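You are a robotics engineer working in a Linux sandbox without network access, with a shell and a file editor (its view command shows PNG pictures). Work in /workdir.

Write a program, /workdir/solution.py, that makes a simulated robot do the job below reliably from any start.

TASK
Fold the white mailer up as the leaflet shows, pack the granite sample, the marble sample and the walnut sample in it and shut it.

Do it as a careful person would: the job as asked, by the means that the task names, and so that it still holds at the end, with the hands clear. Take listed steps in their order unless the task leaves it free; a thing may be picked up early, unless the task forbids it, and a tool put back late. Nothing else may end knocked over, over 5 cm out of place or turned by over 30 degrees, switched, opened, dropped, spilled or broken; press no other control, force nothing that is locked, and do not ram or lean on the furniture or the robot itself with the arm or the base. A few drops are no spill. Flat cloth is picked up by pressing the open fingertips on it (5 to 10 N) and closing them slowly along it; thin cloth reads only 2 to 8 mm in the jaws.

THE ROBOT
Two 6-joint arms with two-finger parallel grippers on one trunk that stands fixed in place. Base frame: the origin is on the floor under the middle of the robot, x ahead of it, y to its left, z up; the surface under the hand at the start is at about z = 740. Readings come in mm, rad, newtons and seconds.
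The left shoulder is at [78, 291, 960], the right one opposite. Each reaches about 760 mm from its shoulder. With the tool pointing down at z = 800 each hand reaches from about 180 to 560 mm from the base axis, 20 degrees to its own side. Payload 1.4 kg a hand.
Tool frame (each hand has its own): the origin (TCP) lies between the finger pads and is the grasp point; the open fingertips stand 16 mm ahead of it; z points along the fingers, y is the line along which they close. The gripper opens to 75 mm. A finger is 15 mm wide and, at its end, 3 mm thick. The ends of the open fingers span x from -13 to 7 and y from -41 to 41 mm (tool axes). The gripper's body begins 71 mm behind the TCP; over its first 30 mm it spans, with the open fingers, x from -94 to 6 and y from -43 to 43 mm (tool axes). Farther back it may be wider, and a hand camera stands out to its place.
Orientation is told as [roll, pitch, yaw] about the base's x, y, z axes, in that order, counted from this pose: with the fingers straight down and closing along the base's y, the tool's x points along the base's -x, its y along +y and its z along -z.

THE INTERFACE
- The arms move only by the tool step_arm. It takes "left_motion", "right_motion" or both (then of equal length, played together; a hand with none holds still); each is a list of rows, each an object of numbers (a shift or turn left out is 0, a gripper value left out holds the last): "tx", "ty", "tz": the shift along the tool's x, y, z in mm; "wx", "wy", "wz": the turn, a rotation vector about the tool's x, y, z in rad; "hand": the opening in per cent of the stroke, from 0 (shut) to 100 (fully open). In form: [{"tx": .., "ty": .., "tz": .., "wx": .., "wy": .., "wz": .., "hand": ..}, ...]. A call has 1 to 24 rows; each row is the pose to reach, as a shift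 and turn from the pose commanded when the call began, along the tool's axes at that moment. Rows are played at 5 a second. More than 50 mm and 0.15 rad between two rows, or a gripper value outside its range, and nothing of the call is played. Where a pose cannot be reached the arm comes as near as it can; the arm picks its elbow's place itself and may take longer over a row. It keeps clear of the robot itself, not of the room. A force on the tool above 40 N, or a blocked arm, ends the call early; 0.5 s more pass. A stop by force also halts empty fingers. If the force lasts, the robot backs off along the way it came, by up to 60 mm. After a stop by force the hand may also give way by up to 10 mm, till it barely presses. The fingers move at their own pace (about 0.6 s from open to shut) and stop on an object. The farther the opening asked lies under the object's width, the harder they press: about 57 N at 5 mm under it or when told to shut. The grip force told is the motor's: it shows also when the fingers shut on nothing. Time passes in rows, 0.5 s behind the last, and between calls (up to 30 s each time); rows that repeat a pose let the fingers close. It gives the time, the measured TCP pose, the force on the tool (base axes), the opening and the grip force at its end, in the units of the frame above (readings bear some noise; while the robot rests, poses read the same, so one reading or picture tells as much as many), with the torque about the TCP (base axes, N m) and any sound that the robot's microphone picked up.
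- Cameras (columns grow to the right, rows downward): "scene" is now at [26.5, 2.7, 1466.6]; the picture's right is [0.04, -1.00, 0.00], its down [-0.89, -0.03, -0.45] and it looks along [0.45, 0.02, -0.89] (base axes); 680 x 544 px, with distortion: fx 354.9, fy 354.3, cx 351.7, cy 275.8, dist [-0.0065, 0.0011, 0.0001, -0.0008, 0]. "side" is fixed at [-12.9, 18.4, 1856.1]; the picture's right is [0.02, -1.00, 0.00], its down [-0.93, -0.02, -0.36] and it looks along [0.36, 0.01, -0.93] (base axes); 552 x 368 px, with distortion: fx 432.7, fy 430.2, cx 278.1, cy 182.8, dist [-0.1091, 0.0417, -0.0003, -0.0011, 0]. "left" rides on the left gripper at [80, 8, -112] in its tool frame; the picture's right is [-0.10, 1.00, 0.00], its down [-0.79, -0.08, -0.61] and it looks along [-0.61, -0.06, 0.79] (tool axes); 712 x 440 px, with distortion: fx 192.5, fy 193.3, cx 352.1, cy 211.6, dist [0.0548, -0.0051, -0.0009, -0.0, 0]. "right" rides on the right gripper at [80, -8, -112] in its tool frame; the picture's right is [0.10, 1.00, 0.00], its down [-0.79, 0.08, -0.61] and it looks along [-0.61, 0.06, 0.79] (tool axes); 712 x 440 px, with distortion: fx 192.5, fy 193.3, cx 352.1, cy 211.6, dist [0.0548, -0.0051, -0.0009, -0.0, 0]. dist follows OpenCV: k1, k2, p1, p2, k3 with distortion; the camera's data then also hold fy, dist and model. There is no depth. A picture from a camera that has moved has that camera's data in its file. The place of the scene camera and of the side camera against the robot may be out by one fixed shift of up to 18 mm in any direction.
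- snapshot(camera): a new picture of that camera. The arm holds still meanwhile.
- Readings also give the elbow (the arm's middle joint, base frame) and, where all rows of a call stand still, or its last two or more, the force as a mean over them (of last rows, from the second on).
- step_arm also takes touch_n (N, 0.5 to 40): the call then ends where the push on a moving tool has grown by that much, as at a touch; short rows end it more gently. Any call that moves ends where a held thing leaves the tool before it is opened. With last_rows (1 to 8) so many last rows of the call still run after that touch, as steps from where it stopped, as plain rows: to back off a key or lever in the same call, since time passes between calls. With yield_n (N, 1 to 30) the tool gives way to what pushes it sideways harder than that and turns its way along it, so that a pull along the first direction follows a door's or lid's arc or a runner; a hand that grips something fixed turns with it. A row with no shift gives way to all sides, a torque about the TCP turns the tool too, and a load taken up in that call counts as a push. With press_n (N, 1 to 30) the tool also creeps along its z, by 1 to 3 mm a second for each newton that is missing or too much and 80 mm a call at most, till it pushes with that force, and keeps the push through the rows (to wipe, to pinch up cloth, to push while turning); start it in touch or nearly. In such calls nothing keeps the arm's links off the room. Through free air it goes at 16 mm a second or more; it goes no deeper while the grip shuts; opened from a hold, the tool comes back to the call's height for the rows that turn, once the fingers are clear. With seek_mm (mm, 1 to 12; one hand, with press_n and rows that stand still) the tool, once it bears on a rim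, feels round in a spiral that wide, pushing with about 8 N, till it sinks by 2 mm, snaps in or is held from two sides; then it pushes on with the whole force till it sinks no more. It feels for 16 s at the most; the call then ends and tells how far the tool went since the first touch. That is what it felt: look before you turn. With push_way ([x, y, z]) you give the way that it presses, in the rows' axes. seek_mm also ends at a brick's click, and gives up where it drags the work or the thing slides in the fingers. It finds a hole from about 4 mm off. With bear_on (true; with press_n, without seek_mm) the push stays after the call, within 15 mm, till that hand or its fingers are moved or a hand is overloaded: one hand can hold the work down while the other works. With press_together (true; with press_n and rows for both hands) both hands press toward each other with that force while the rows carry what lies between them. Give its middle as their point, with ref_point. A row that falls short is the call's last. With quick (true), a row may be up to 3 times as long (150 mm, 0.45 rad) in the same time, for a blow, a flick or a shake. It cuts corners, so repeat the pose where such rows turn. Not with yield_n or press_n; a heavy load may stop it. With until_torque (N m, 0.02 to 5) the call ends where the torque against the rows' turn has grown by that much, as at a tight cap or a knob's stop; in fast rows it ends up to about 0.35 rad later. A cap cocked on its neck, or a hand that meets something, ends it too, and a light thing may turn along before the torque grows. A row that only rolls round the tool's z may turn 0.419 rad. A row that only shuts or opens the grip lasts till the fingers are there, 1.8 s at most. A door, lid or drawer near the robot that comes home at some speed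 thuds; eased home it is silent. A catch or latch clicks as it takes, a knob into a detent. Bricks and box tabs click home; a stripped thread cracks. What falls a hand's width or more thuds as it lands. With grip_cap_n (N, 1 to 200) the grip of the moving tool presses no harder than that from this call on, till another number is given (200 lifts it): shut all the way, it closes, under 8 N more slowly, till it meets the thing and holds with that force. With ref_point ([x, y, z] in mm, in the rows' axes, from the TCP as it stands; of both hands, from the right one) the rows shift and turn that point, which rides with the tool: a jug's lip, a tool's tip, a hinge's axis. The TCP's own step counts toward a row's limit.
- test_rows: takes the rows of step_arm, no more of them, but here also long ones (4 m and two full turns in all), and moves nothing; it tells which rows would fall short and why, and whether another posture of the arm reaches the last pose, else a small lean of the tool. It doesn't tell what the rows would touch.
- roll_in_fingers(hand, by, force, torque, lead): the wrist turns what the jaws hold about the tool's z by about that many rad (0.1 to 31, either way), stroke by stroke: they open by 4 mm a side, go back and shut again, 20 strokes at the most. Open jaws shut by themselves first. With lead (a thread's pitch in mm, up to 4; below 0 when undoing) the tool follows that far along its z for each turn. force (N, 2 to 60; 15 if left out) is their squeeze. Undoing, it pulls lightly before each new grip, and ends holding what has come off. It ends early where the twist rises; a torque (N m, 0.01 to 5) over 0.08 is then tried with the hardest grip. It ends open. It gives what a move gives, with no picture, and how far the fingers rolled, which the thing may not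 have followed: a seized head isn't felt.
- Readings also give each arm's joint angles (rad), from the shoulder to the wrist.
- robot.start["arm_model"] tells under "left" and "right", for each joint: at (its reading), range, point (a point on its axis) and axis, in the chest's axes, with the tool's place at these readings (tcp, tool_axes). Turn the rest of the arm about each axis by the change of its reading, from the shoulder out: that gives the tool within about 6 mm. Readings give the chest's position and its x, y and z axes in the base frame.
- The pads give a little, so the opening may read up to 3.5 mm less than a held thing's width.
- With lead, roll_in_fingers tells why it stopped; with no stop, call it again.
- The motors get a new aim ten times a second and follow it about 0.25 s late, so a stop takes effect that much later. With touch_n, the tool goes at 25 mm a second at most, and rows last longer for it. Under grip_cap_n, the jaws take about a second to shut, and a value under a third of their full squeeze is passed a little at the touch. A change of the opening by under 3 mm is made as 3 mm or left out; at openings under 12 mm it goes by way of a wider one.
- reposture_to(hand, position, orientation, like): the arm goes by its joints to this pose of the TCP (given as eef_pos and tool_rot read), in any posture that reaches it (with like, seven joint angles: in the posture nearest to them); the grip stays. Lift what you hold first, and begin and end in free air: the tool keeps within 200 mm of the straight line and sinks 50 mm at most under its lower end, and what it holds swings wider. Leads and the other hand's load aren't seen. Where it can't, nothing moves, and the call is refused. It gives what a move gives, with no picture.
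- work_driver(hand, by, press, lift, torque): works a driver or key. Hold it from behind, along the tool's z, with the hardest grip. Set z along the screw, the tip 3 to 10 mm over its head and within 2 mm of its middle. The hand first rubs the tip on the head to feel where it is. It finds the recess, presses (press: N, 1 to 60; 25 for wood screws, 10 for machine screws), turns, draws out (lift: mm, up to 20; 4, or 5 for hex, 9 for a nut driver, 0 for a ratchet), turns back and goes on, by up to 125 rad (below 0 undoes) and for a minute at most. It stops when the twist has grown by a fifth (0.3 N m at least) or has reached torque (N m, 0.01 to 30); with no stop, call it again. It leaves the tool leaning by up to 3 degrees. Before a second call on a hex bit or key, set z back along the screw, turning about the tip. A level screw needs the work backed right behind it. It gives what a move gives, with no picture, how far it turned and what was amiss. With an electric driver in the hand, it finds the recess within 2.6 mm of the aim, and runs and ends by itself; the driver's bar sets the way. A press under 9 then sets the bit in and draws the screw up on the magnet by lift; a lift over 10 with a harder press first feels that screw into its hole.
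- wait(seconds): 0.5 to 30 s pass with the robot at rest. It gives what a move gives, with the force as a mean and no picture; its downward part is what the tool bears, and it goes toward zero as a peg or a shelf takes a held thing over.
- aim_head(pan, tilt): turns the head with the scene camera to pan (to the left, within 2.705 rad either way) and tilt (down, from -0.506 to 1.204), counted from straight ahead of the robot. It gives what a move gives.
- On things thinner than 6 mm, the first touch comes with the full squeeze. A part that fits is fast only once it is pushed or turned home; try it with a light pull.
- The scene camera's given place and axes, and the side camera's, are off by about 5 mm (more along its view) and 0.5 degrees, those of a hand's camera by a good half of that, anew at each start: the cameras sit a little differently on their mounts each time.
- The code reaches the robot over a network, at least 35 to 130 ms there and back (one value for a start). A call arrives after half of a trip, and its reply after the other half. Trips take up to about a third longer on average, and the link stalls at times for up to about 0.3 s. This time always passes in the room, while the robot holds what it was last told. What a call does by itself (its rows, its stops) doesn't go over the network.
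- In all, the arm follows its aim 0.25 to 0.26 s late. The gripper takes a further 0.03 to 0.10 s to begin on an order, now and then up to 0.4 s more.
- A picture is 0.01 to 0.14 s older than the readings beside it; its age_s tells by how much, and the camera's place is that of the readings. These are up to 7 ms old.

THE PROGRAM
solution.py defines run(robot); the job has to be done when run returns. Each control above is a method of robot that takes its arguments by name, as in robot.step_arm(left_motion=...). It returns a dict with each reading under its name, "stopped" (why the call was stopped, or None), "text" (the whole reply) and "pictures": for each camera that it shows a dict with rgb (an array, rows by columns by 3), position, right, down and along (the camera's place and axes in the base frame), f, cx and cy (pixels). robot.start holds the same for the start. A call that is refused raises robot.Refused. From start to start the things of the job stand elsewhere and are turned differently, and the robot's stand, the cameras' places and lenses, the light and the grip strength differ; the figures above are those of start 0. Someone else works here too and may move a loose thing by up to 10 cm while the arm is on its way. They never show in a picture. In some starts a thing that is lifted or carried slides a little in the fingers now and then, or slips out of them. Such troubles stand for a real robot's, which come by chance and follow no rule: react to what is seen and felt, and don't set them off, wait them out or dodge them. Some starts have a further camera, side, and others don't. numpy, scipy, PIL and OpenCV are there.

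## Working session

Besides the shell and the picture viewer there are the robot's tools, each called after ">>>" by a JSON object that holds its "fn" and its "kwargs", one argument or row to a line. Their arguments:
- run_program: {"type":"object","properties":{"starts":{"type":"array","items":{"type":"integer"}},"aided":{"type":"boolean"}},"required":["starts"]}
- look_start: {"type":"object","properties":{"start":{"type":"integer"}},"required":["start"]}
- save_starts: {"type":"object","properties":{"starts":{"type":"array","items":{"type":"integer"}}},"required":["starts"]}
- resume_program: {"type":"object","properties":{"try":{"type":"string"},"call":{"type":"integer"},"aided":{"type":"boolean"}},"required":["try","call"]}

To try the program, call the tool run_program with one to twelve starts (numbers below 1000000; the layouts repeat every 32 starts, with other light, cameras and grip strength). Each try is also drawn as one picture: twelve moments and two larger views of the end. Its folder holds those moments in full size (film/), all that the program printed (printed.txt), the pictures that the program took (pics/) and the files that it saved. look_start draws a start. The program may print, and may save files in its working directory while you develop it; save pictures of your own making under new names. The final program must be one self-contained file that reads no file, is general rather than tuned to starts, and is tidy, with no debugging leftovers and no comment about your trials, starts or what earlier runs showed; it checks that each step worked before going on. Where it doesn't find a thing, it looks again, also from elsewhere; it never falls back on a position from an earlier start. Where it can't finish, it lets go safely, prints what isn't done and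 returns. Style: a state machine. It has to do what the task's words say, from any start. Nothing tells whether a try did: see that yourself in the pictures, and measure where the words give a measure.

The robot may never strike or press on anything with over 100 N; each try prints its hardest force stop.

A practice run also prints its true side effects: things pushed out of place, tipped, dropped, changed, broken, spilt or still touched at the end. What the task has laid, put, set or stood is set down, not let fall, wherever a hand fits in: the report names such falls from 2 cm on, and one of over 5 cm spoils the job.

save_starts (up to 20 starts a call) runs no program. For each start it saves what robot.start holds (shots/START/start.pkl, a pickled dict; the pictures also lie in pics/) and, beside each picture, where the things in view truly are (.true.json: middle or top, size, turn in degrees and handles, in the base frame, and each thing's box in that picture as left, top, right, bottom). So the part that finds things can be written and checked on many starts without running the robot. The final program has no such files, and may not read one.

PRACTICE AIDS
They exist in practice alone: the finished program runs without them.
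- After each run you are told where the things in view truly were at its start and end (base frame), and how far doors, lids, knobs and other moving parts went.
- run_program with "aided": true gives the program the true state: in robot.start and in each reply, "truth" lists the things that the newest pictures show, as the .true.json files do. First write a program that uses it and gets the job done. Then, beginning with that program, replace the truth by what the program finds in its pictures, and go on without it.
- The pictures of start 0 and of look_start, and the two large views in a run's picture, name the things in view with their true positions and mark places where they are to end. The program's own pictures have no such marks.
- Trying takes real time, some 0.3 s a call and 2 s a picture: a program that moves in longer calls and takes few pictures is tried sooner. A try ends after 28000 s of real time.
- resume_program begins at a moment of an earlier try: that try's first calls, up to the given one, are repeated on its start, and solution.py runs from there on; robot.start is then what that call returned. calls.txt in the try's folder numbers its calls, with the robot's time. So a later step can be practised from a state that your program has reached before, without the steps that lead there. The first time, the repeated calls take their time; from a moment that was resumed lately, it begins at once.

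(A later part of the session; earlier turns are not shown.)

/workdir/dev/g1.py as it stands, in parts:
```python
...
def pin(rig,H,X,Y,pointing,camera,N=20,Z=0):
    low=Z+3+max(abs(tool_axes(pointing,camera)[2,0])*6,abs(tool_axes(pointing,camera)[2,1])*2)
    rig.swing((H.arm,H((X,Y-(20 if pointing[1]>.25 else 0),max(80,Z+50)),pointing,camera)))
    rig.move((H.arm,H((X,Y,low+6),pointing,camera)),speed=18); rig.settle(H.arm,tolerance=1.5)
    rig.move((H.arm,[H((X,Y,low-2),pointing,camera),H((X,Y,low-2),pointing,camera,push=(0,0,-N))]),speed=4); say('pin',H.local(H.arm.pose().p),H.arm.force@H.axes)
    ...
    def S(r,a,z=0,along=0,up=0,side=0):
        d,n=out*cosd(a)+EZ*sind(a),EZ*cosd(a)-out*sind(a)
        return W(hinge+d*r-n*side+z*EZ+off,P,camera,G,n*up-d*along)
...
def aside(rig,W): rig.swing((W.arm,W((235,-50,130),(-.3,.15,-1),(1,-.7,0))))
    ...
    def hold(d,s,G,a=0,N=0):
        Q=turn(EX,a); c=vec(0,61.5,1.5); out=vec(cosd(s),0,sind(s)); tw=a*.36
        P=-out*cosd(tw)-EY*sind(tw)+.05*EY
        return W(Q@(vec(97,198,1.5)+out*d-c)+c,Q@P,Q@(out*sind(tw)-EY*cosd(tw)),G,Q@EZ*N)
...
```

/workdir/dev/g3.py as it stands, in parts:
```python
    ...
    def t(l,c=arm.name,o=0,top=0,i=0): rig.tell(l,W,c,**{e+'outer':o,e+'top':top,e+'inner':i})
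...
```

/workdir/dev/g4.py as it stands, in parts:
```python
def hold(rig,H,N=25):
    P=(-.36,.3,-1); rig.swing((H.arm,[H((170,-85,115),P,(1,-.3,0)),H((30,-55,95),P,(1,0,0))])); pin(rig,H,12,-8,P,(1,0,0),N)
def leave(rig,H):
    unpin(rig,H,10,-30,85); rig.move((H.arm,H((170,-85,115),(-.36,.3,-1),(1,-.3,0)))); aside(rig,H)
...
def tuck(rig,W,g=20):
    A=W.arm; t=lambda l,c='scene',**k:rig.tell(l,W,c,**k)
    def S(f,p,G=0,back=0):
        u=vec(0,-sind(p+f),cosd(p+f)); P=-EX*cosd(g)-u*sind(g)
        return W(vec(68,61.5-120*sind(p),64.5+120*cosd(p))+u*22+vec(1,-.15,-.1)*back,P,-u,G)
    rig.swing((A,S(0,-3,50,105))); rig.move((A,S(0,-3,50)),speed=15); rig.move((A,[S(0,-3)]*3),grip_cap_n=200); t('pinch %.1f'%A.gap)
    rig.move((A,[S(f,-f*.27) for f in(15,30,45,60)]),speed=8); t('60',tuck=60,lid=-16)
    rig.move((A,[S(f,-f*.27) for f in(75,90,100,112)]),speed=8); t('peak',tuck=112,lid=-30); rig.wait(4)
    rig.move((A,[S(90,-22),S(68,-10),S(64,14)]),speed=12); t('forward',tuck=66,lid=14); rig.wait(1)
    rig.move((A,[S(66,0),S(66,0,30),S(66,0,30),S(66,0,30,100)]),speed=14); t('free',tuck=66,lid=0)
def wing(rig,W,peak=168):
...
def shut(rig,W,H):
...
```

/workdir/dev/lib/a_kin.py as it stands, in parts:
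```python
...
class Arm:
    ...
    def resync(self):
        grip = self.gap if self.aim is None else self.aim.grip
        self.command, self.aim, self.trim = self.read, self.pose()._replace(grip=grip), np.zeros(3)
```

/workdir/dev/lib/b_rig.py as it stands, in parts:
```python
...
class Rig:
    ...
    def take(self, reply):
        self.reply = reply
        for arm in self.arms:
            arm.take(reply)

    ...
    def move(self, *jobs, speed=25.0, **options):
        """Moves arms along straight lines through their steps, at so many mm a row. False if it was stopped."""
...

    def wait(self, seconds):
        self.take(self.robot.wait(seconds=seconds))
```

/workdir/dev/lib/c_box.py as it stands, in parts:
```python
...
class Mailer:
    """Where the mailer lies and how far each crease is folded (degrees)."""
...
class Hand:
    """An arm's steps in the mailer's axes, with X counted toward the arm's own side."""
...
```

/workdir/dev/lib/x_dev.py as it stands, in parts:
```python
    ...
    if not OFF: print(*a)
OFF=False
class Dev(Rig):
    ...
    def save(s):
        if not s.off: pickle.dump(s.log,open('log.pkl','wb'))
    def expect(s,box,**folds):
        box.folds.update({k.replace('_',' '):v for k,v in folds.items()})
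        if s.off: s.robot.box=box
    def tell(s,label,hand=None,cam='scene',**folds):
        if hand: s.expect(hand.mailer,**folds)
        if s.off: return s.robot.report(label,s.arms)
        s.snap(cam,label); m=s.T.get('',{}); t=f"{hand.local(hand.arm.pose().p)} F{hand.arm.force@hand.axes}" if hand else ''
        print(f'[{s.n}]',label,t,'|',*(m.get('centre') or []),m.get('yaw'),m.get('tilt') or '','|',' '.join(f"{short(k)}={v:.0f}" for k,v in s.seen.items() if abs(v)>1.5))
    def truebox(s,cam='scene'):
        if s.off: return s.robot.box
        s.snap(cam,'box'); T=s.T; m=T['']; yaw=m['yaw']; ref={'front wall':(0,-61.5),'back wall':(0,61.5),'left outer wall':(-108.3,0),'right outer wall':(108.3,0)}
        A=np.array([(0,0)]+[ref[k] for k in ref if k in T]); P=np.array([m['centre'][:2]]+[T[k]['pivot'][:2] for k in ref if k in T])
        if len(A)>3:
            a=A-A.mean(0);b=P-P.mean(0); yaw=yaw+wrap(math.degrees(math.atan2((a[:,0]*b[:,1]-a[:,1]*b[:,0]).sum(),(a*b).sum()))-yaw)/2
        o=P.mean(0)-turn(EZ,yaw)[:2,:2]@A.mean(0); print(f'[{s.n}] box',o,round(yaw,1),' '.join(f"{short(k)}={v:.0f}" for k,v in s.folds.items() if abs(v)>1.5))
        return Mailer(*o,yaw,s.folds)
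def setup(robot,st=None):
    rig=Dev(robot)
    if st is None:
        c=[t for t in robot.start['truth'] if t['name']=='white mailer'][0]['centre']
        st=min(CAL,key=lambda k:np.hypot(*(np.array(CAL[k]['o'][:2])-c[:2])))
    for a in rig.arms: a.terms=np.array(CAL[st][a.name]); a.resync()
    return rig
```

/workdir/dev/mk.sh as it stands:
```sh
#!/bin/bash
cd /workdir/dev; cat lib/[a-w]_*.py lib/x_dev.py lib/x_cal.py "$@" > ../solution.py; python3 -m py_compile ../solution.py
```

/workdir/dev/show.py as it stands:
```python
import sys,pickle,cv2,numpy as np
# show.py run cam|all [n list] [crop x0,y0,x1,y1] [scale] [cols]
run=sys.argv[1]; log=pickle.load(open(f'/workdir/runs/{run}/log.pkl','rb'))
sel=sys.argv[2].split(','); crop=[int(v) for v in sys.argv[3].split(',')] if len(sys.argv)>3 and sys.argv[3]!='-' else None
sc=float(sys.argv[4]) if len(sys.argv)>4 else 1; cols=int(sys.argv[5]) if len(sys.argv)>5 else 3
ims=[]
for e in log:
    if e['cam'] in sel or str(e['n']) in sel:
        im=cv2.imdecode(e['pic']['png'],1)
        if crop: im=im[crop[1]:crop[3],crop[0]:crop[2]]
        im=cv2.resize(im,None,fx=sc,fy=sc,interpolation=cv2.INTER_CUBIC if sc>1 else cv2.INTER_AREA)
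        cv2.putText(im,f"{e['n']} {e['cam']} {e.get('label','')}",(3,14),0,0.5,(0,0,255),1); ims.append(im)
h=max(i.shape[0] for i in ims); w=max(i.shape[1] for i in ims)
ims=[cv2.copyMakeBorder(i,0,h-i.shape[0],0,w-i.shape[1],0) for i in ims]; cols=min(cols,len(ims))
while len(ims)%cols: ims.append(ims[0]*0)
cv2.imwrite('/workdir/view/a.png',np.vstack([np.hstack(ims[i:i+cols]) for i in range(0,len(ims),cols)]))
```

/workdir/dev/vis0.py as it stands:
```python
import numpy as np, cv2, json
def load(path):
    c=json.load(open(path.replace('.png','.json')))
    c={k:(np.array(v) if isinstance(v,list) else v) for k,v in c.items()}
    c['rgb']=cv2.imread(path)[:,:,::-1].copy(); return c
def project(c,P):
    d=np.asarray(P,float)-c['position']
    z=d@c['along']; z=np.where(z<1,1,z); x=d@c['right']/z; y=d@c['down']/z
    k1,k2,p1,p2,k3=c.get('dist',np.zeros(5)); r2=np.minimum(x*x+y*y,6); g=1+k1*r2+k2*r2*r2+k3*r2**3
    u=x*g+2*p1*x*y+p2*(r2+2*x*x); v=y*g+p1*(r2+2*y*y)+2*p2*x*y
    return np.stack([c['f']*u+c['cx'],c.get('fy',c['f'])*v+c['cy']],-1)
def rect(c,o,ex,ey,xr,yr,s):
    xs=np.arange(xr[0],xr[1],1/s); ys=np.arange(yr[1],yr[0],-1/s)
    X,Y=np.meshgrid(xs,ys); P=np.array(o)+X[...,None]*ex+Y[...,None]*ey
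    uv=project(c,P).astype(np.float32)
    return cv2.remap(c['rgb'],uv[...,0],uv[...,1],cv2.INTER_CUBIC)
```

>>> {"fn": "resume_program", "kwargs": {
  "try": "049_start0",
  "call": 260,
  "aided": true
}}

```text
start 0: the program crashed; ended at 629 s after 82 calls; force stops 0; side effects: sample box is still touched; sample box front is still touched; sample box flap is still touched; picture: runs/050_start0/film.png
truly, at the start (base frame, mm): white mailer middle [340.0, -38.0, 741.0], turned -83.0 degrees; granite sample middle [283.0, 331.0, 749.0], turned -8.0 degrees; white mailer inside top [344.0, -37.0, 743.0], turned -83.0 degrees; marble sample middle [475.0, 270.0, 749.0], turned -80.0 degrees; walnut sample middle [514.0, -388.0, 749.0], turned 160.0 degrees; white mailer right front ear middle [266.0, -180.0, 741.0], turned to -0.0 degrees (shut 90.0, open 0.0); white mailer right outer wall middle [358.0, -176.0, 741.0], turned to 0.0 degrees (shut 90.0, open 0.0); white mailer right wall top middle [362.0, -211.0, 741.0], turned to 0.0 degrees (shut 90.0, open 0.0); white mailer front wall middle [248.0, -49.0, 741.0], turned to 0.0 degrees (shut 90.0, open 0.0); white mailer left inner wall middle [313.0, 170.0, 741.0], turned to 0.0 degrees (shut 90.0, open 0.0); white mailer right inner wall middle [366.0, -245.0, 741.0], turned to 0.0 degrees (shut 90.0, open 0.0); white mailer left wall top middle [318.0, 136.0, 741.0], turned to 0.0 degrees (shut 90.0, open 0.0); white mailer left outer wall middle [322.0, 101.0, 741.0], turned to 0.0 degrees (shut 90.0, open 0.0); white mailer right back ear middle [448.0, -157.0, 741.0], turned to 0.0 degrees (shut 90.0, open 0.0); white mailer left front ear middle [232.0, 82.0, 741.0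], turned to -0.0 degrees (shut 90.0, open 0.0); white mailer back wall middle [432.0, -26.0, 741.0], turned to -0.0 degrees (shut 90.0, open 0.0)
truly, at the end (base frame, mm): white mailer middle [382.0, -31.0, 741.0], turned -95.0 degrees; granite sample middle [283.0, 331.0, 749.0], turned -8.0 degrees; marble sample middle [475.0, 270.0, 749.0], turned -80.0 degrees; walnut sample middle [514.0, -388.0, 749.0], turned 160.0 degrees; white mailer front wall middle [320.0, -26.0, 773.0], turned to 88.9 degrees (shut 90.0, open 0.0); white mailer back wall middle [443.0, -37.0, 773.0], turned to 89.6 degrees (shut 90.0, open 0.0); white mailer right lid wing middle [435.0, -157.0, 865.0], turned to -4.2 degrees (shut 90.0, open 0.0); white mailer left inner wall middle [391.0, 70.0, 773.0], turned to 88.1 degrees (shut 90.0, open 0.0); white mailer left front ear middle [356.0, 76.0, 772.0], turned to 89.5 degrees (shut 90.0, open 0.0); white mailer left outer wall middle [391.0, 77.0, 773.0], turned to 89.6 degrees (shut 90.0, open 0.0); white mailer right inner wall middle [373.0, -132.0, 774.0], turned to 89.8 degrees (shut 90.0, open 0.0); white mailer left wall top middle [391.0, 74.0, 804.0], turned to 91.2 degrees (shut 90.0, open 0.0); white mailer right front ear middle [338.0, -133.0, 772.0], turned to 89.5 degrees (shut 90.0, open 0.0); white mailer right outer wall middle [372.0, -139.0, 773.0], turned to 89.6 degrees (shut 90.0, open 0.0); white mailer right wall top middle [373.0, -136.0, 805.0], turned to 89.5 degrees (shut 90.0, open 0.0); white mailer lid middle [444.0, -37.0, 864.0], turned to 0.1 degrees (shut 90.0, open 0.0)
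truly, parts that move: white mailer right front ear turns from 90 (shut) to 0 (open) degrees: -0 at the start, -0 to 94.2 on the way, 89.5 at the end; white mailer right outer wall turns from 90 (shut) to 0 (open) degrees: 0 at the start, 0 to 90.3 on the way, 89.6 at the end; white mailer right wall top turns from 90 (shut) to 0 (open) degrees: 0 at the start, 0 to 89.6 on the way, 89.5 at the end; white mailer front wall turns from 90 (shut) to 0 (open) degrees: 0 at the start, 0 to 91.2 on the way, 88.9 at the end; white mailer left inner wall turns from 90 (shut) to 0 (open) degrees: 0 at the start, 0 to 101.1 on the way, 88.1 at the end; white mailer right inner wall turns from 90 (shut) to 0 (open) degrees: 0 at the start, 0 to 107.8 on the way, 89.8 at the end; white mailer left wall top turns from 90 (shut) to 0 (open) degrees: 0 at the start, 0 to 92.4 on the way, 91.2 at the end; white mailer left outer wall turns from 90 (shut) to 0 (open) degrees: 0 at the start, 0 to 90.4 on the way, 89.6 at the end
91 back=90 rw=-4
[52] pinch 8.8 [109.  -22.9   7.5] F[ 1.6 -1.8 -0.4] | 381.0 -24.0 742.0 -90.0  | rfe=90 ro=90 ri=108 li=88 lfe=90 lo=90 rt=72 rbe=90 lt=91 front=91 back=90 rw=-4
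[54] open [106.6 -16.9  83.8] F[-0.7 -0.2 -2.5] | 381.0 -24.0 741.0 -90.0  | rt=75 li=88 lfe=90 lo=90 lt=91 ri=104 rfe=90 ro=90 front=91 rbe=90 rw=-4
   [59] ['heard: click, click']
[60] free [107.3 -15.8  95.3] F[-0.1  0.2 -1.6] | 381.0 -24.0 741.0 -90.0  | li=88 lfe=90 rt=90 lo=90 lt=91 front=91 ri=90 rfe=90 ro=90 rw=-4 rbe=90
[64] box [381.3 -24.3] -90.0 front=91 rw=-4 back=90 rbe=90 rfe=90 li=88 lfe=90 lo=90 lt=91 lbe=90 ro=90 rt=90 ri=90
pin [ 18.5 -14.8  -4.4] [ 0.3 -0.9 26.1]
[73] pinch 2.2 [ 73.2  65.8 186.9] F[ 1.  -1.9 -0.3] | 381.0 -24.0 741.0 -90.0  | front=91 rw=-4 back=90 li=88 tuck=-5 lfe=90 lo=90 lt=91 lid=-2 ri=90 rfe=90
[75] 60 [ 72.5  72.4 184.8] F[7.3 0.1 7.2] | 382.0 -24.0 741.0 -90.0  | front=91 rw=-4 back=86 li=88 tuck=45 lfe=90 lo=90 lt=91 ri=90 rfe=90
[77] peak [ 73.3  95.1 176.3] F[ 4.  -4.   9.5] | 382.0 -24.0 741.0 -90.0  | front=91 rw=-4 back=85 li=88 tuck=100 lfe=90 lo=90 lt=91 lid=-11 ri=90 rfe=90
   [79] ['the left forearm leant on something, up to 20 N']
[80] forward [ 90.   32.2 182.1] F[-6.6 14.9  1.4] | 375.0 -36.0 741.0 -98.0  | front=91 rw=-4 back=90 li=88 tuck=77 lfe=90 lo=90 lt=91 ri=90 rfe=90
   [81] ['the left forearm leant on something, up to 15 N']
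   [82] ['right hand out of reach, approached as far as the arm can: row 13 (row 13: joint 6 at its end (1 is at the shoulder); short by 8.0 mm and 0.0 rad)', 'the left forearm leant on something, up to 20 N']
Traceback (most recent call last):
  File "solution.py", line 672, in run
    hold(rig,L); tuck(rig,R); wing(rig,R); aside(rig,R); leave(rig,L)
                 ~~~~^^^^^^^
  File "solution.py", line 627, in tuck
    rig.move((A,[S(66,0),S(66,0,30),S(66,0,30),S(66,0,30,100)]),speed=14); t('free',tuck=66,lid=0)
    ~~~~~~~~^^^^^^^^^^^^^^^^^^^^^^^^^^^^^^^^^^^^^^^^^^^^^^^^^^^^^^^^^^^^^
  File "solution.py", line 253, in move
    return self.play(plans, options)
           ~~~~~~~~~^^^^^^^^^^^^^^^^
  File "solution.py", line 300, in play
    raise Trouble("a move ended early: " + str(self.reply["stopped"] or "out of reach"))
<run_path>.Trouble: a move ended early: out of reach
```

```bash
cd /workdir; head -22 runs/050_start0/printed.txt | cut -c1-210; python3 dev/show.py 050_start0 64,73,75,77,80 200,120,520,360 1.6 3
```

```text
pin [ 19.3 -14.3  -4.2] [ 0.  -1.4 26.2]
[10] front [126.1  10.6  89.1] F[ 2.4 -2.6  1.6] | 381.0 -24.0 741.0 -90.0  | front=91 rw=37 back=88 rbe=89 rfe=94 li=88 lfe=90 lo=90 lt=91 lbe=90
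[12] back [132.9  77.9  89.5] F[ 1.2 -4.9  0.5] | 381.0 -24.0 741.0 -90.0  | rw=-32 front=91 back=88 rbe=89 li=88 lfe=90 lo=90 lt=91 lbe=90 rfe=94
[15] free [184.7  -1.2 112.1] F[-1.1  2.  -1.8] | 381.0 -24.0 741.0 -90.0  | front=91 back=88 li=88 lfe=90 lo=90 lt=91 lbe=90 rw=-4 rfe=94 rbe=89
pin [ 59.8 -19.7  -0.4] [ 0.4 -0.2 26.3]
engage z=-1.7 [142.7  -0.9  -2.3] F[ 7.8  3.7 14.8]  [135.   -0.5  -1.2] F[4.  2.2 4.4]
[32] [111.2  36.2  65.7] [184.3 -22.6  68.3] F[ 2.2 -0.9  2.4] | 381.0 -24.0 741.0 -90.0  | li=88 lfe=90 lo=90 ri=15 lt=91 lbe=90 front=91 rt=55 rfe=94 back=88
[35] raised [235.4 -15.7  97.6] F[ 0.4 -4.  -1.8] | 381.0 -24.0 741.0 -90.0  | li=88 lfe=90 lo=90 lt=91 lbe=90 front=91 ri=4 back=88 rt=28 rw=-4
[39] 90 [119.9 -24.4  91.7] F[ 4.1 -3.6  1.8] | 381.0 -24.0 741.0 -90.0  | ri=13 li=88 lfe=90 lo=90 rt=72 lt=91 rfe=94 front=91 ro=67 rbe=89 rw=-4
[41] f85 [103.8 -26.   63.5] F[ 1.6 -0.3  7.8] | 381.0 -24.0 741.0 -90.0  | ri=38 rt=74 li=88 rfe=94 lfe=90 lo=90 ro=74 lt=91 front=91 rbe=89 back=88
[43] f115 [104.5 -25.6  37.2] F[-2.2  3.2  1.5] | 381.0 -24.0 741.0 -90.0  | rfe=90 ri=84 rt=51 ro=85 li=88 lfe=90 lo=90 lt=91 rbe=89 front=91 back=90 rw=-4
[45] f155 [104.4 -27.9  13.4] F[-3.5  2.4 -0.5] | 381.0 -24.0 741.0 -90.0  | rfe=90 ri=85 ro=89 li=88 lfe=90 rt=79 lo=90 lt=91 rbe=90 front=91 back=90 rw=-4
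[50] low [ 97.4 -24.3   6.4] F[ 1.6 -2.5  2.3] | 381.0 -24.0 741.0 -90.0  | rfe=90 ri=80 ro=88 li=88 lfe=90 lo=90 rt=78 rbe=90 lt=91 front=91 back=90 rw=-4
[52] pinch 8.8 [109.  -22.9   7.5] F[ 1.6 -1.8 -0.4] | 381.0 -24.0 742.0 -90.0  | rfe=90 ro=90 ri=108 li=88 lfe=90 lo=90 rt=72 rbe=90 lt=91 front=91 back=90 rw=-4
[54] open [106.6 -16.9  83.8] F[-0.7 -0.2 -2.5] | 381.0 -24.0 741.0 -90.0  | rt=75 li=88 lfe=90 lo=90 lt=91 ri=104 rfe=90 ro=90 front=91 rbe=90 rw=-4
   [59] ['heard: click, click']
[60] free [107.3 -15.8  95.3] F[-0.1  0.2 -1.6] | 381.0 -24.0 741.0 -90.0  | li=88 lfe=90 rt=90 lo=90 lt=91 front=91 ri=90 rfe=90 ro=90 rw=-4 rbe=90
[64] box [381.3 -24.3] -90.0 front=91 rw=-4 back=90 rbe=90 rfe=90 li=88 lfe=90 lo=90 lt=91 lbe=90 ro=90 rt=90 ri=90
pin [ 18.5 -14.8  -4.4] [ 0.3 -0.9 26.1]
[73] pinch 2.2 [ 73.2  65.8 186.9] F[ 1.  -1.9 -0.3] | 381.0 -24.0 741.0 -90.0  | front=91 rw=-4 back=90 li=88 tuck=-5 lfe=90 lo=90 lt=91 lid=-2 ri=90 rfe=90
[75] 60 [ 72.5  72.4 184.8] F[7.3 0.1 7.2] | 382.0 -24.0 741.0 -90.0  | front=91 rw=-4 back=86 li=88 tuck=45 lfe=90 lo=90 lt=91 ri=90 rfe=90
[77] peak [ 73.3  95.1 176.3] F[ 4.  -4.   9.5] | 382.0 -24.0 741.0 -90.0  | front=91 rw=-4 back=85 li=88 tuck=100 lfe=90 lo=90 lt=91 lid=-11 ri=90 rfe=90
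```

View /workdir/view/a.png

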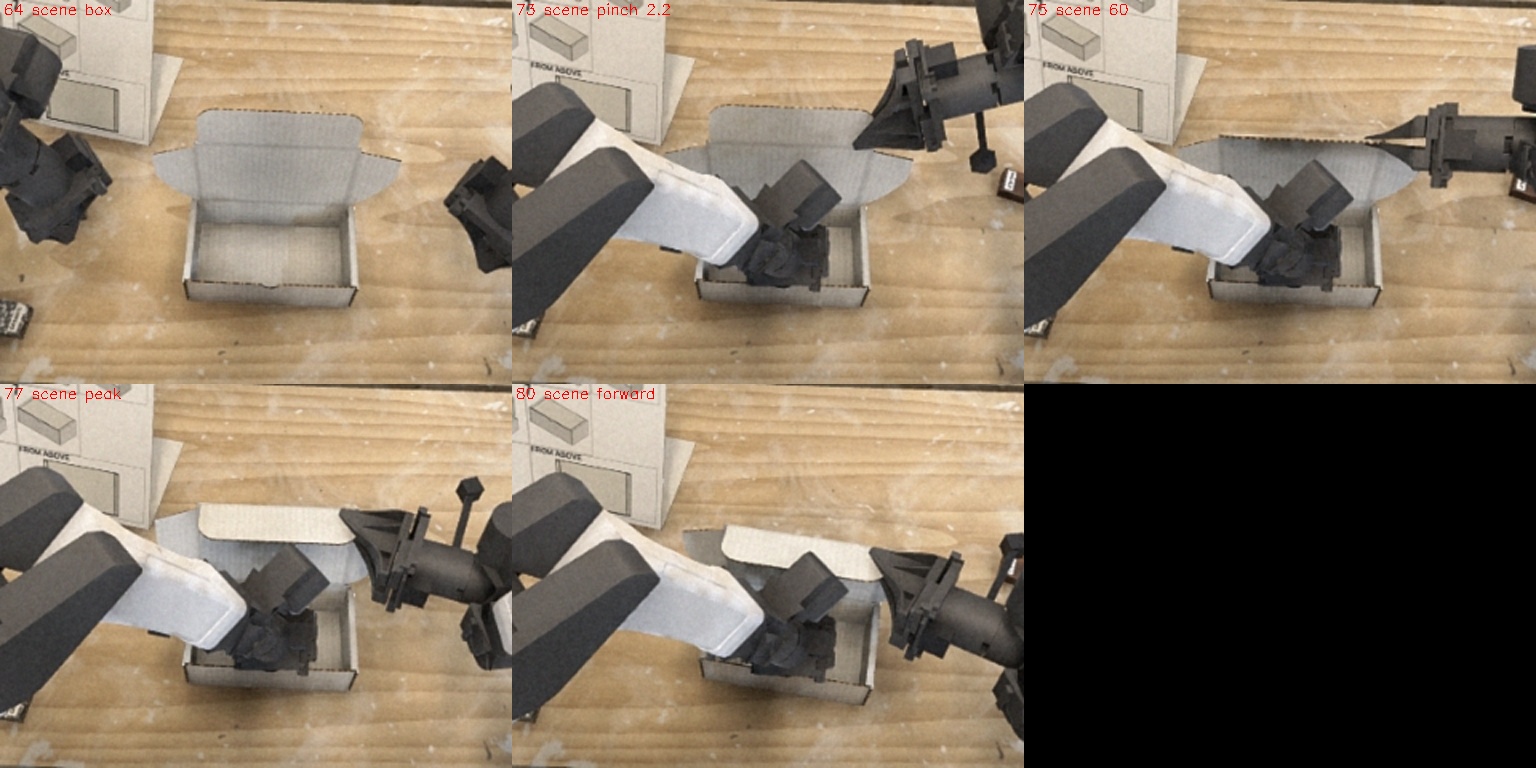

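```bash
cd /workdir/dev
python3 - <<'E'
s=open('lib/b_rig.py').read()
s=s.replace('''    def wait(self''','''    def anchor(self, arm):
        """Makes the commanded pose known again, in free air."""
        reply = self.reply
        place, angles = reply[arm.name + "_eef_pos"], reply[arm.name + "_tool_rot"]
        arm.resync()
        self.take(self.robot.reposture_to(hand=arm.name, position=place, orientation=angles,
                                          like=reply[arm.name + "_joint angles"]))

    def wait(self''')
open('lib/b_rig.py','w').write(s)
s=open('g4.py').read()
s=s.replace("rig.move((A,[S(90,-22),S(68,-10),S(64,14)]),speed=12); t('forward',tuck=66,lid=14); rig.wait(1)","rig.move((A,[S(90,-20),S(68,-8)]),speed=12)").replace("S(66,0),S(66,0,30),S(66,0,30),S(66,0,30,100)","S(64,-4),S(64,-4,30),S(64,-4,30),S(64,-4,30,100)").replace("pin(rig,H,12,-8,P","pin(rig,H,12,-15,P")
open('g4.py','w').write(s)
E
cat > f9.py <<'E'
def run(robot):
    rig=setup(robot,0)
    try:
        box=Mailer(381.3,-24.3,-90); L,R=Hand(rig.left,box),Hand(rig.right,box)
        rig.expect(box,front=91,back=89,left_outer=90,left_top=90,left_inner=90,left_front_ear=90,left_back_ear=90,right_front_ear=90,right_back_ear=90,right_outer=90,right_top=90,right_inner=90)
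        if not rig.off:
            for a in rig.arms: rig.anchor(a)
        aside(rig,L); aside(rig,R); rig.tell('go',R); rig.tell('go',L)
        hold(rig,L); tuck(rig,R); wing(rig,R); aside(rig,R); leave(rig,L)
        hold(rig,R); wing(rig,L); aside(rig,L); leave(rig,R); box=rig.truebox(); L,R=Hand(rig.left,box),Hand(rig.right,box)
        shut(rig,R,L)
    finally: rig.save()
E
sed -i 's/for k,v in s.seen.items() if abs(v)>1.5))/for k,v in s.seen.items() if abs(v)>1.5 and not(abs(v-90)<2.6 and k.split()[-1] in QUIET)))/; s/^OFF=False/OFF=False; QUIET=("ear","outer","top","inner")/' lib/x_dev.py
./mk.sh g1.py g2.py g3.py g4.py f9.py; python3 off.py 381.3 -24.3 -90 | grep -E '~|='
```

```text
pinch 0.0 [[0.3, 0.3, -0.9], [-0.9, -0.0, -0.3]] r joints=2
peak [[0.3, 0.3, -0.9], [-0.9, 0.3, -0.0]] r.finger~tuck
```

>>> {"fn": "resume_program", "kwargs": {
  "try": "050_start0",
  "call": 324,
  "aided": true
}}

```text
start 0: the program ran to its end; ended at 763 s after 87 calls; force stops 0; side effects: sample box left roll is still touched; picture: runs/051_start0/film.png
truly, at the start (base frame, mm): white mailer middle [340.0, -38.0, 741.0], turned -83.0 degrees; granite sample middle [283.0, 331.0, 749.0], turned -8.0 degrees; white mailer inside top [344.0, -37.0, 743.0], turned -83.0 degrees; marble sample middle [475.0, 270.0, 749.0], turned -80.0 degrees; walnut sample middle [514.0, -388.0, 749.0], turned 160.0 degrees; white mailer right front ear middle [266.0, -180.0, 741.0], turned to -0.0 degrees (shut 90.0, open 0.0); white mailer right outer wall middle [358.0, -176.0, 741.0], turned to 0.0 degrees (shut 90.0, open 0.0); white mailer right wall top middle [362.0, -211.0, 741.0], turned to 0.0 degrees (shut 90.0, open 0.0); white mailer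 front wall middle [248.0, -49.0, 741.0], turned to 0.0 degrees (shut 90.0, open 0.0); white mailer left inner wall middle [313.0, 170.0, 741.0], turned to 0.0 degrees (shut 90.0, open 0.0); white mailer right inner wall middle [366.0, -245.0, 741.0], turned to 0.0 degrees (shut 90.0, open 0.0); white mailer left wall top middle [318.0, 136.0, 741.0], turned to 0.0 degrees (shut 90.0, open 0.0); white mailer left outer wall middle [322.0, 101.0, 741.0], turned to 0.0 degrees (shut 90.0, open 0.0); white mailer right back ear middle [448.0, -157.0, 741.0], turned to 0.0 degrees (shut 90.0, open 0.0); white mailer left front ear middle [232.0, 82.0, 741.0], turned to -0.0 degrees (shut 90.0, open 0.0); white mailer back wall middle [432.0, -26.0, 741.0], turned to -0.0 degrees (shut 90.0, open 0.0)
truly, at the end (base frame, mm): white mailer middle [377.0, -26.0, 741.0], turned -93.0 degrees; granite sample middle [283.0, 331.0, 749.0], turned -8.0 degrees; white mailer inside top [381.0, -27.0, 743.0], turned -93.0 degrees; marble sample middle [475.0, 270.0, 749.0], turned -80.0 degrees; walnut sample middle [514.0, -388.0, 749.0], turned 160.0 degrees; white mailer left wall top middle [382.0, 78.0, 804.0], turned to 91.3 degrees (shut 90.0, open 0.0); white mailer left lid wing middle [382.0, 70.0, 779.0], turned to 92.0 degrees (shut 90.0, open 0.0); white mailer left outer wall middle [382.0, 82.0, 773.0], turned to 90.4 degrees (shut 90.0, open 0.0); white mailer left inner wall middle [382.0, 74.0, 773.0], turned to 88.1 degrees (shut 90.0, open 0.0); white mailer lid middle [378.0, -26.0, 802.0], turned to 91.1 degrees (shut 90.0, open 0.0); white mailer front wall middle [316.0, -24.0, 773.0], turned to 89.3 degrees (shut 90.0, open 0.0); white mailer tuck flap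 middle [319.0, -24.0, 772.0], turned to 88.5 degrees (shut 90.0, open 0.0); white mailer right wall top middle [373.0, -132.0, 805.0], turned to 89.5 degrees (shut 90.0, open 0.0); white mailer right lid wing middle [373.0, -123.0, 779.0], turned to 91.7 degrees (shut 90.0, open 0.0); white mailer back wall middle [438.0, -29.0, 773.0], turned to 91.0 degrees (shut 90.0, open 0.0); white mailer right front ear middle [338.0, -130.0, 772.0], turned to 89.5 degrees (shut 90.0, open 0.0)
truly, parts that move: white mailer right front ear turns from 90 (shut) to 0 (open) degrees: -0 at the start, -0 to 94.2 on the way, 89.5 at the end; white mailer right outer wall turns from 90 (shut) to 0 (open) degrees: 0 at the start, 0 to 90.3 on the way, 89.6 at the end; white mailer right wall top turns from 90 (shut) to 0 (open) degrees: 0 at the start, 0 to 89.6 on the way, 89.5 at the end; white mailer front wall turns from 90 (shut) to 0 (open) degrees: 0 at the start, 0 to 91.2 on the way, 89.3 at the end; white mailer left inner wall turns from 90 (shut) to 0 (open) degrees: 0 at the start, 0 to 88.1 on the way, 88.1 at the end; white mailer right inner wall turns from 90 (shut) to 0 (open) degrees: 0 at the start, 0 to 107.8 on the way, 89.8 at the end; white mailer left wall top turns from 90 (shut) to 0 (open) degrees: 0 at the start, 0 to 91.3 on the way, 91.3 at the end; white mailer left outer wall turns from 90 (shut) to 0 (open) degrees: 0 at the start, 0 to 90.4 on the way, 90.4 at the end
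ck=85 lid=-20
[22] free [167.6  35.9 185.5] F[-2.7 -2.8  0.9] | 382.0 -24.0 741.0 -90.0  | front=90 back=90 rw=-4
[26] behind [133.3  77.2 102.7] F[ 2.5  7.  -2.4] | 382.0 -24.0 741.0 -90.0  | front=90 back=90
[28] 45 [124.4  35.8 104.3] F[ 4.   5.6 -3.4] | 382.0 -24.0 741.0 -90.0  | rw=54 front=90 back=91
[30] 120 [ 79.4  30.8 105.4] F[ 2.2  3.  -2.1] | 382.0 -24.0 741.0 -90.0  | rw=118 front=90 back=90
[32] peak [ 64.2  55.8 106.6] F[ 0.9  0.6 -1. ] | 382.0 -24.0 741.0 -90.0  | rw=156 front=90 lid=-10 back=88
[35] free [159.3  26.4 103.6] F[-2.1 -4.4  2.5] | 382.0 -24.0 741.0 -90.0  | front=90 rw=92 back=89
pin [ 19.1 -22.   -3.9] [-1.  -1.4 26.1]
[46] behind [133.2  76.8 104. ] F[-0.2  5.1 -2. ] | 381.0 -24.0 741.0 -90.0  | lw=2 front=90 back=90
[48] 45 [125.4  36.7 104.9] F[ 2.8  7.7 -1.8] | 382.0 -24.0 741.0 -90.0  | lw=50 front=90 back=91
[50] 120 [ 79.   31.5 106.8] F[ 2.   1.8 -3.3] | 382.0 -24.0 741.0 -90.0  | lw=119 front=90 back=90
[52] peak [ 64.   55.7 108.6] F[ 3.2 -1.6 -0.9] | 382.0 -24.0 741.0 -90.0  | lw=156 front=89 lid=-11 back=88
[55] free [160.4  25.4 104.7] F[-2.1 -4.7  1.2] | 382.0 -24.0 741.0 -90.0  | front=89 lw=92 back=89
[60] box [381.7 -24.3] -90.0 rt=90 lt=91 rw=92 lw=92 rfe=90 ro=90 lo=90 ri=90 li=88 rbe=90 lbe=90 front=89 tuck=108 back=89 lid=-11
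pin [107.5 -16.8  62.1] [ 3.3 -0.5 24.7]
[66] behind [ 40.4 105.4 161.6] F[ 1.2 -3.  -0.1] | 382.0 -24.0 741.0 -90.0  | tuck=62 lid=-8 rw=92 lw=92 front=89 back=89
[68] 65 [ 41.3 -27.7 114.8] F[0.5 3.3 1.2] | 377.0 -26.0 741.0 -93.0  | lw=92 rw=92 lid=61 tuck=61
[71] rest [ 39.6  43.4 171.2] F[-1.  -6.7 -0.3] | 377.0 -26.0 741.0 -93.0  | lw=92 lid=34 tuck=61 rw=92 front=89 back=91
[74] grip [ -5.3 -27.8 132.5] F[-1.9  1.   3.3] | 377.0 -26.0 741.0 -93.0  | tuck=96 lw=92 lid=45 rw=92 front=89 back=90
[76] 54 [ -6.2 -31.  113.1] F[-2.1 -2.5  3.8] | 377.0 -26.0 741.0 -93.0  | lw=92 tuck=112 lid=59 front=89 rw=92 back=88
[78] 73 [ -6.9 -39.6  87.4] F[ 0.5 -2.7  2.9] | 377.0 -26.0 741.0 -93.0  | tuck=116 lw=92 lid=73 front=89 rw=92
[80] 90 [ -4.6 -67.7  47.6] F[ 0.3 -1.2  8.4] | 377.0 -26.0 741.0 -93.0  | front=89 tuck=88 lw=92 lid=91 rw=92
[82] press [ -2.2 -68.4  45.7] F[ 0.3 -0.9 12.1] | 377.0 -26.0 741.0 -93.0  | front=89 tuck=88 lw=92 lid=91 rw=92
[85] free [ -9.9 -41.2 115.6] F[ 0.5 -0.5 -4. ] | 377.0 -26.0 741.0 -93.0  | lw=92 lid=91 front=89 tuck=88 rw=92 back=91
[87] later [-10. -41. 116.] F[-0.9  0.  -1.3] | 377.0 -26.0 741.0 -93.0  | lw=92 lid=91 front=89 tuck=88 rw=92 back=91
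```

```bash
cd /workdir; head -12 runs/051_start0/printed.txt | cut -c1-210; python3 dev/show.py 051_start0 60,71,78,87 200,120,520,360 1.6 2
```

```text
[5] go [234.2 -49.8 130. ] F[-0.1  0.2  2. ] | 381.0 -24.0 741.0 -90.0  | rw=-4
[6] go [235.2 -49.5 130.3] F[0.6 2.6 0.2] | 381.0 -24.0 741.0 -90.0  | rw=-4
pin [ 18.9 -20.3  -3. ] [-0.7  0.1 26.5]
[14] pinch 2.0 [ 67.9  68.9 205.6] F[-0.1 -1.3  0.1] | 381.0 -24.0 741.0 -90.0  | front=90 back=90 rw=-4 lid=-3
[16] 60 [ 67.9  78.  196.7] F[ 3.4 -3.2  4.2] | 381.0 -24.0 741.0 -90.0  | front=90 tuck=55 back=86 rw=-4 lid=-8
[18] peak [ 68.   99.2 173.7] F[ 5.  -5.4  5. ] | 382.0 -24.0 741.0 -90.0  | front=90 rw=-4 tuck=108 back=85 lid=-20
[22] free [167.6  35.9 185.5] F[-2.7 -2.8  0.9] | 382.0 -24.0 741.0 -90.0  | front=90 back=90 rw=-4
[26] behind [133.3  77.2 102.7] F[ 2.5  7.  -2.4] | 382.0 -24.0 741.0 -90.0  | front=90 back=90
[28] 45 [124.4  35.8 104.3] F[ 4.   5.6 -3.4] | 382.0 -24.0 741.0 -90.0  | rw=54 front=90 back=91
[30] 120 [ 79.4  30.8 105.4] F[ 2.2  3.  -2.1] | 382.0 -24.0 741.0 -90.0  | rw=118 front=90 back=90
[32] peak [ 64.2  55.8 106.6] F[ 0.9  0.6 -1. ] | 382.0 -24.0 741.0 -90.0  | rw=156 front=90 lid=-10 back=88
[35] free [159.3  26.4 103.6] F[-2.1 -4.4  2.5] | 382.0 -24.0 741.0 -90.0  | front=90 rw=92 back=89
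```

View /workdir/view/a.png

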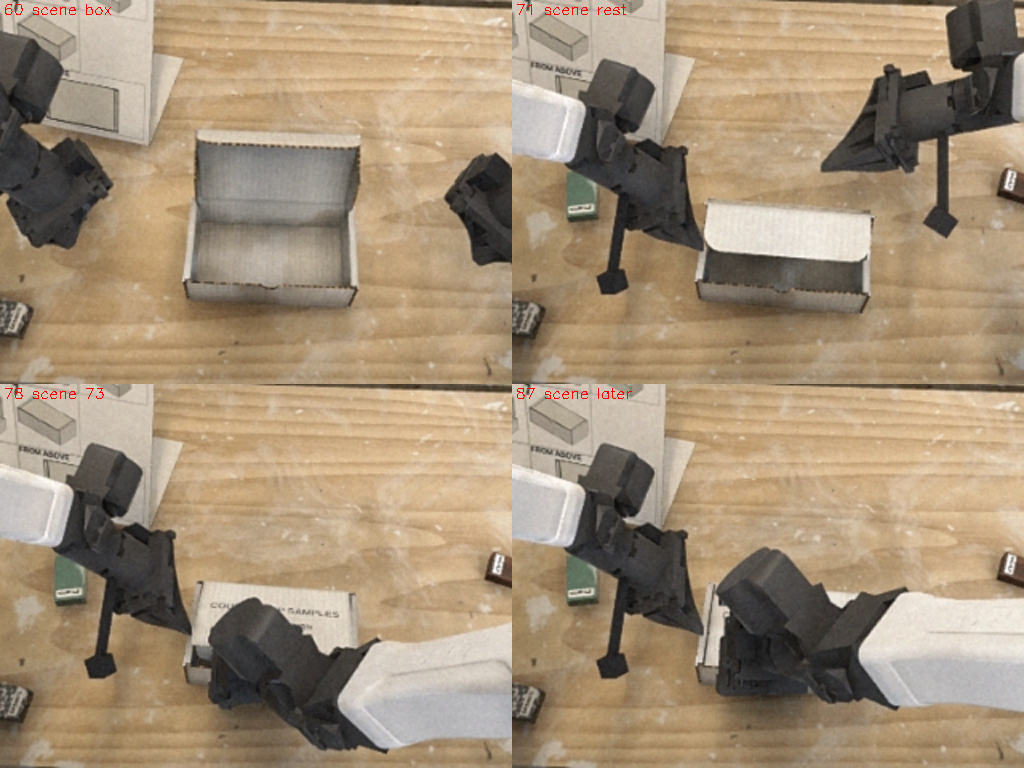

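```bash
cd /workdir
cat dev/tab.py; python3 - <<'E'
import json,glob,cv2,numpy as np
ims=[]
for s in range(22):
    f=glob.glob(f'/workdir/shots/{s}/pics/*scene.png')[0]
    T=json.load(open(f.replace('.png','.true.json')))
    T=T if isinstance(T,list) else T.get('things',T)
    d={t['name']:t for t in T}
    print(s,*[f"{k.split()[0][:3]}({d[k]['centre'][0]:.0f},{d[k]['centre'][1]:.0f},{d[k]['yaw']:.0f})" if k in d else k[:3]+'?' for k in('white mailer','granite sample','marble sample','walnut sample')],[k for k in d if 'mailer' not in k and 'sample' not in k])
    im=cv2.imread(f)[40:420,40:640]; im=cv2.resize(im,(384,243),interpolation=cv2.INTER_AREA); cv2.putText(im,str(s),(3,16),0,.6,(0,0,255),2); ims.append(im)
ims+= [ims[0]*0]*2
cv2.imwrite('/workdir/view/a.png',np.vstack([np.hstack(ims[i:i+4]) for i in range(0,24,4)]))
E
```

```text
import sys; sys.path.insert(0,'/workdir/dev')
from vis0 import *
out=[]
for s in range(22):
    c=load(f'/workdir/shots/{s}/pics/000_side.png')
    im=rect(c,[0,0,740],np.array([0,-1.,0]),np.array([1.,0,0]),(-700,700),(50,1000),0.28)
    for x in range(100,1000,100): cv2.line(im,(0,int((1000-x)*.28)),(im.shape[1],int((1000-x)*.28)),(255,0,0) if x==400 else (0,90,255),1) if x in(200,400,600) else None
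    cv2.line(im,(196,0),(196,300),(255,0,0),1); cv2.putText(im,str(s),(3,20),0,0.7,(255,255,0),2); out.append(im)
out+=[out[0]*0]*3
cv2.imwrite('/workdir/view/a.png',np.vstack([np.hstack(out[i:i+5]) for i in range(0,25,5)])[:,:,::-1])
0 whi(340,-38,-83) gra(283,331,-8) mar(475,270,-80) wal(514,-388,160) []
1 whi(558,-57,111) gra(399,372,-17) mar(542,326,64) wal(539,-361,-106) []
2 whi(405,173,-116) gra(275,417,-57) mar(572,421,-2) wal(374,-319,-135) []
3 whi(355,-81,-143) gra(499,224,-163) mar(360,250,-23) wal(249,-346,-53) []
4 whi(405,-99,-75) gra(289,268,132) mar(259,404,-34) wal(197,-192,3) []
5 whi(419,-163,-22) gra(514,308,-160) mar(412,296,75) wal(399,-427,-93) []
6 whi(453,-138,2) gra(389,235,-35) mar(637,264,43) wal(572,-373,-27) []
7 whi(419,-106,-94) gra(469,372,48) mar(417,262,-72) wal(344,-436,119) []
8 whi(452,-105,-110) gra(453,349,-163) mar(572,286,-86) wal(573,-395,-64) []
9 whi(471,-16,-133) gra(417,221,30) mar(554,263,-104) wal(708,-349,85) []
10 whi(283,25,-80) gra(222,404,-110) mar(409,321,-87) wal(479,-182,-68) []
11 whi(365,-86,-127) gra(447,230,75) mar(284,285,163) wal(288,-410,-149) []
12 whi(454,-12,-95) gra(627,202,-111) mar(441,350,145) wal(326,-268,-146) []
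13 whi(489,-65,21) gra(431,466,-141) mar(555,349,-99) wal(565,-255,-162) []
14 whi(310,20,-64) gra(275,342,120) mar(466,320,-130) wal(314,-365,142) []
15 whi(492,-156,136) gra(399,293,178) mar(516,413,-39) wal(624,-472,-161) []
16 whi(426,-60,-108) gra(290,143,13) mar(380,266,170) wal(384,-410,93) []
17 whi(480,-118,-108) gra(357,155,115) mar(491,263,-4) wal(480,-427,-82) []
18 whi(439,-138,-33) gra(467,395,167) mar(477,232,-103) wal(437,-363,76) []
19 whi(343,57,-143) gra(216,379,-100) mar(444,483,45) wal(451,-370,14) []
20 whi(479,-165,-27) gra(508,355,-171) mar(606,285,-74) wal(677,-450,-110) []
21 whi(416,111,-116) gra(249,383,102) mar(438,405,177) wal(349,-390,83) []
```

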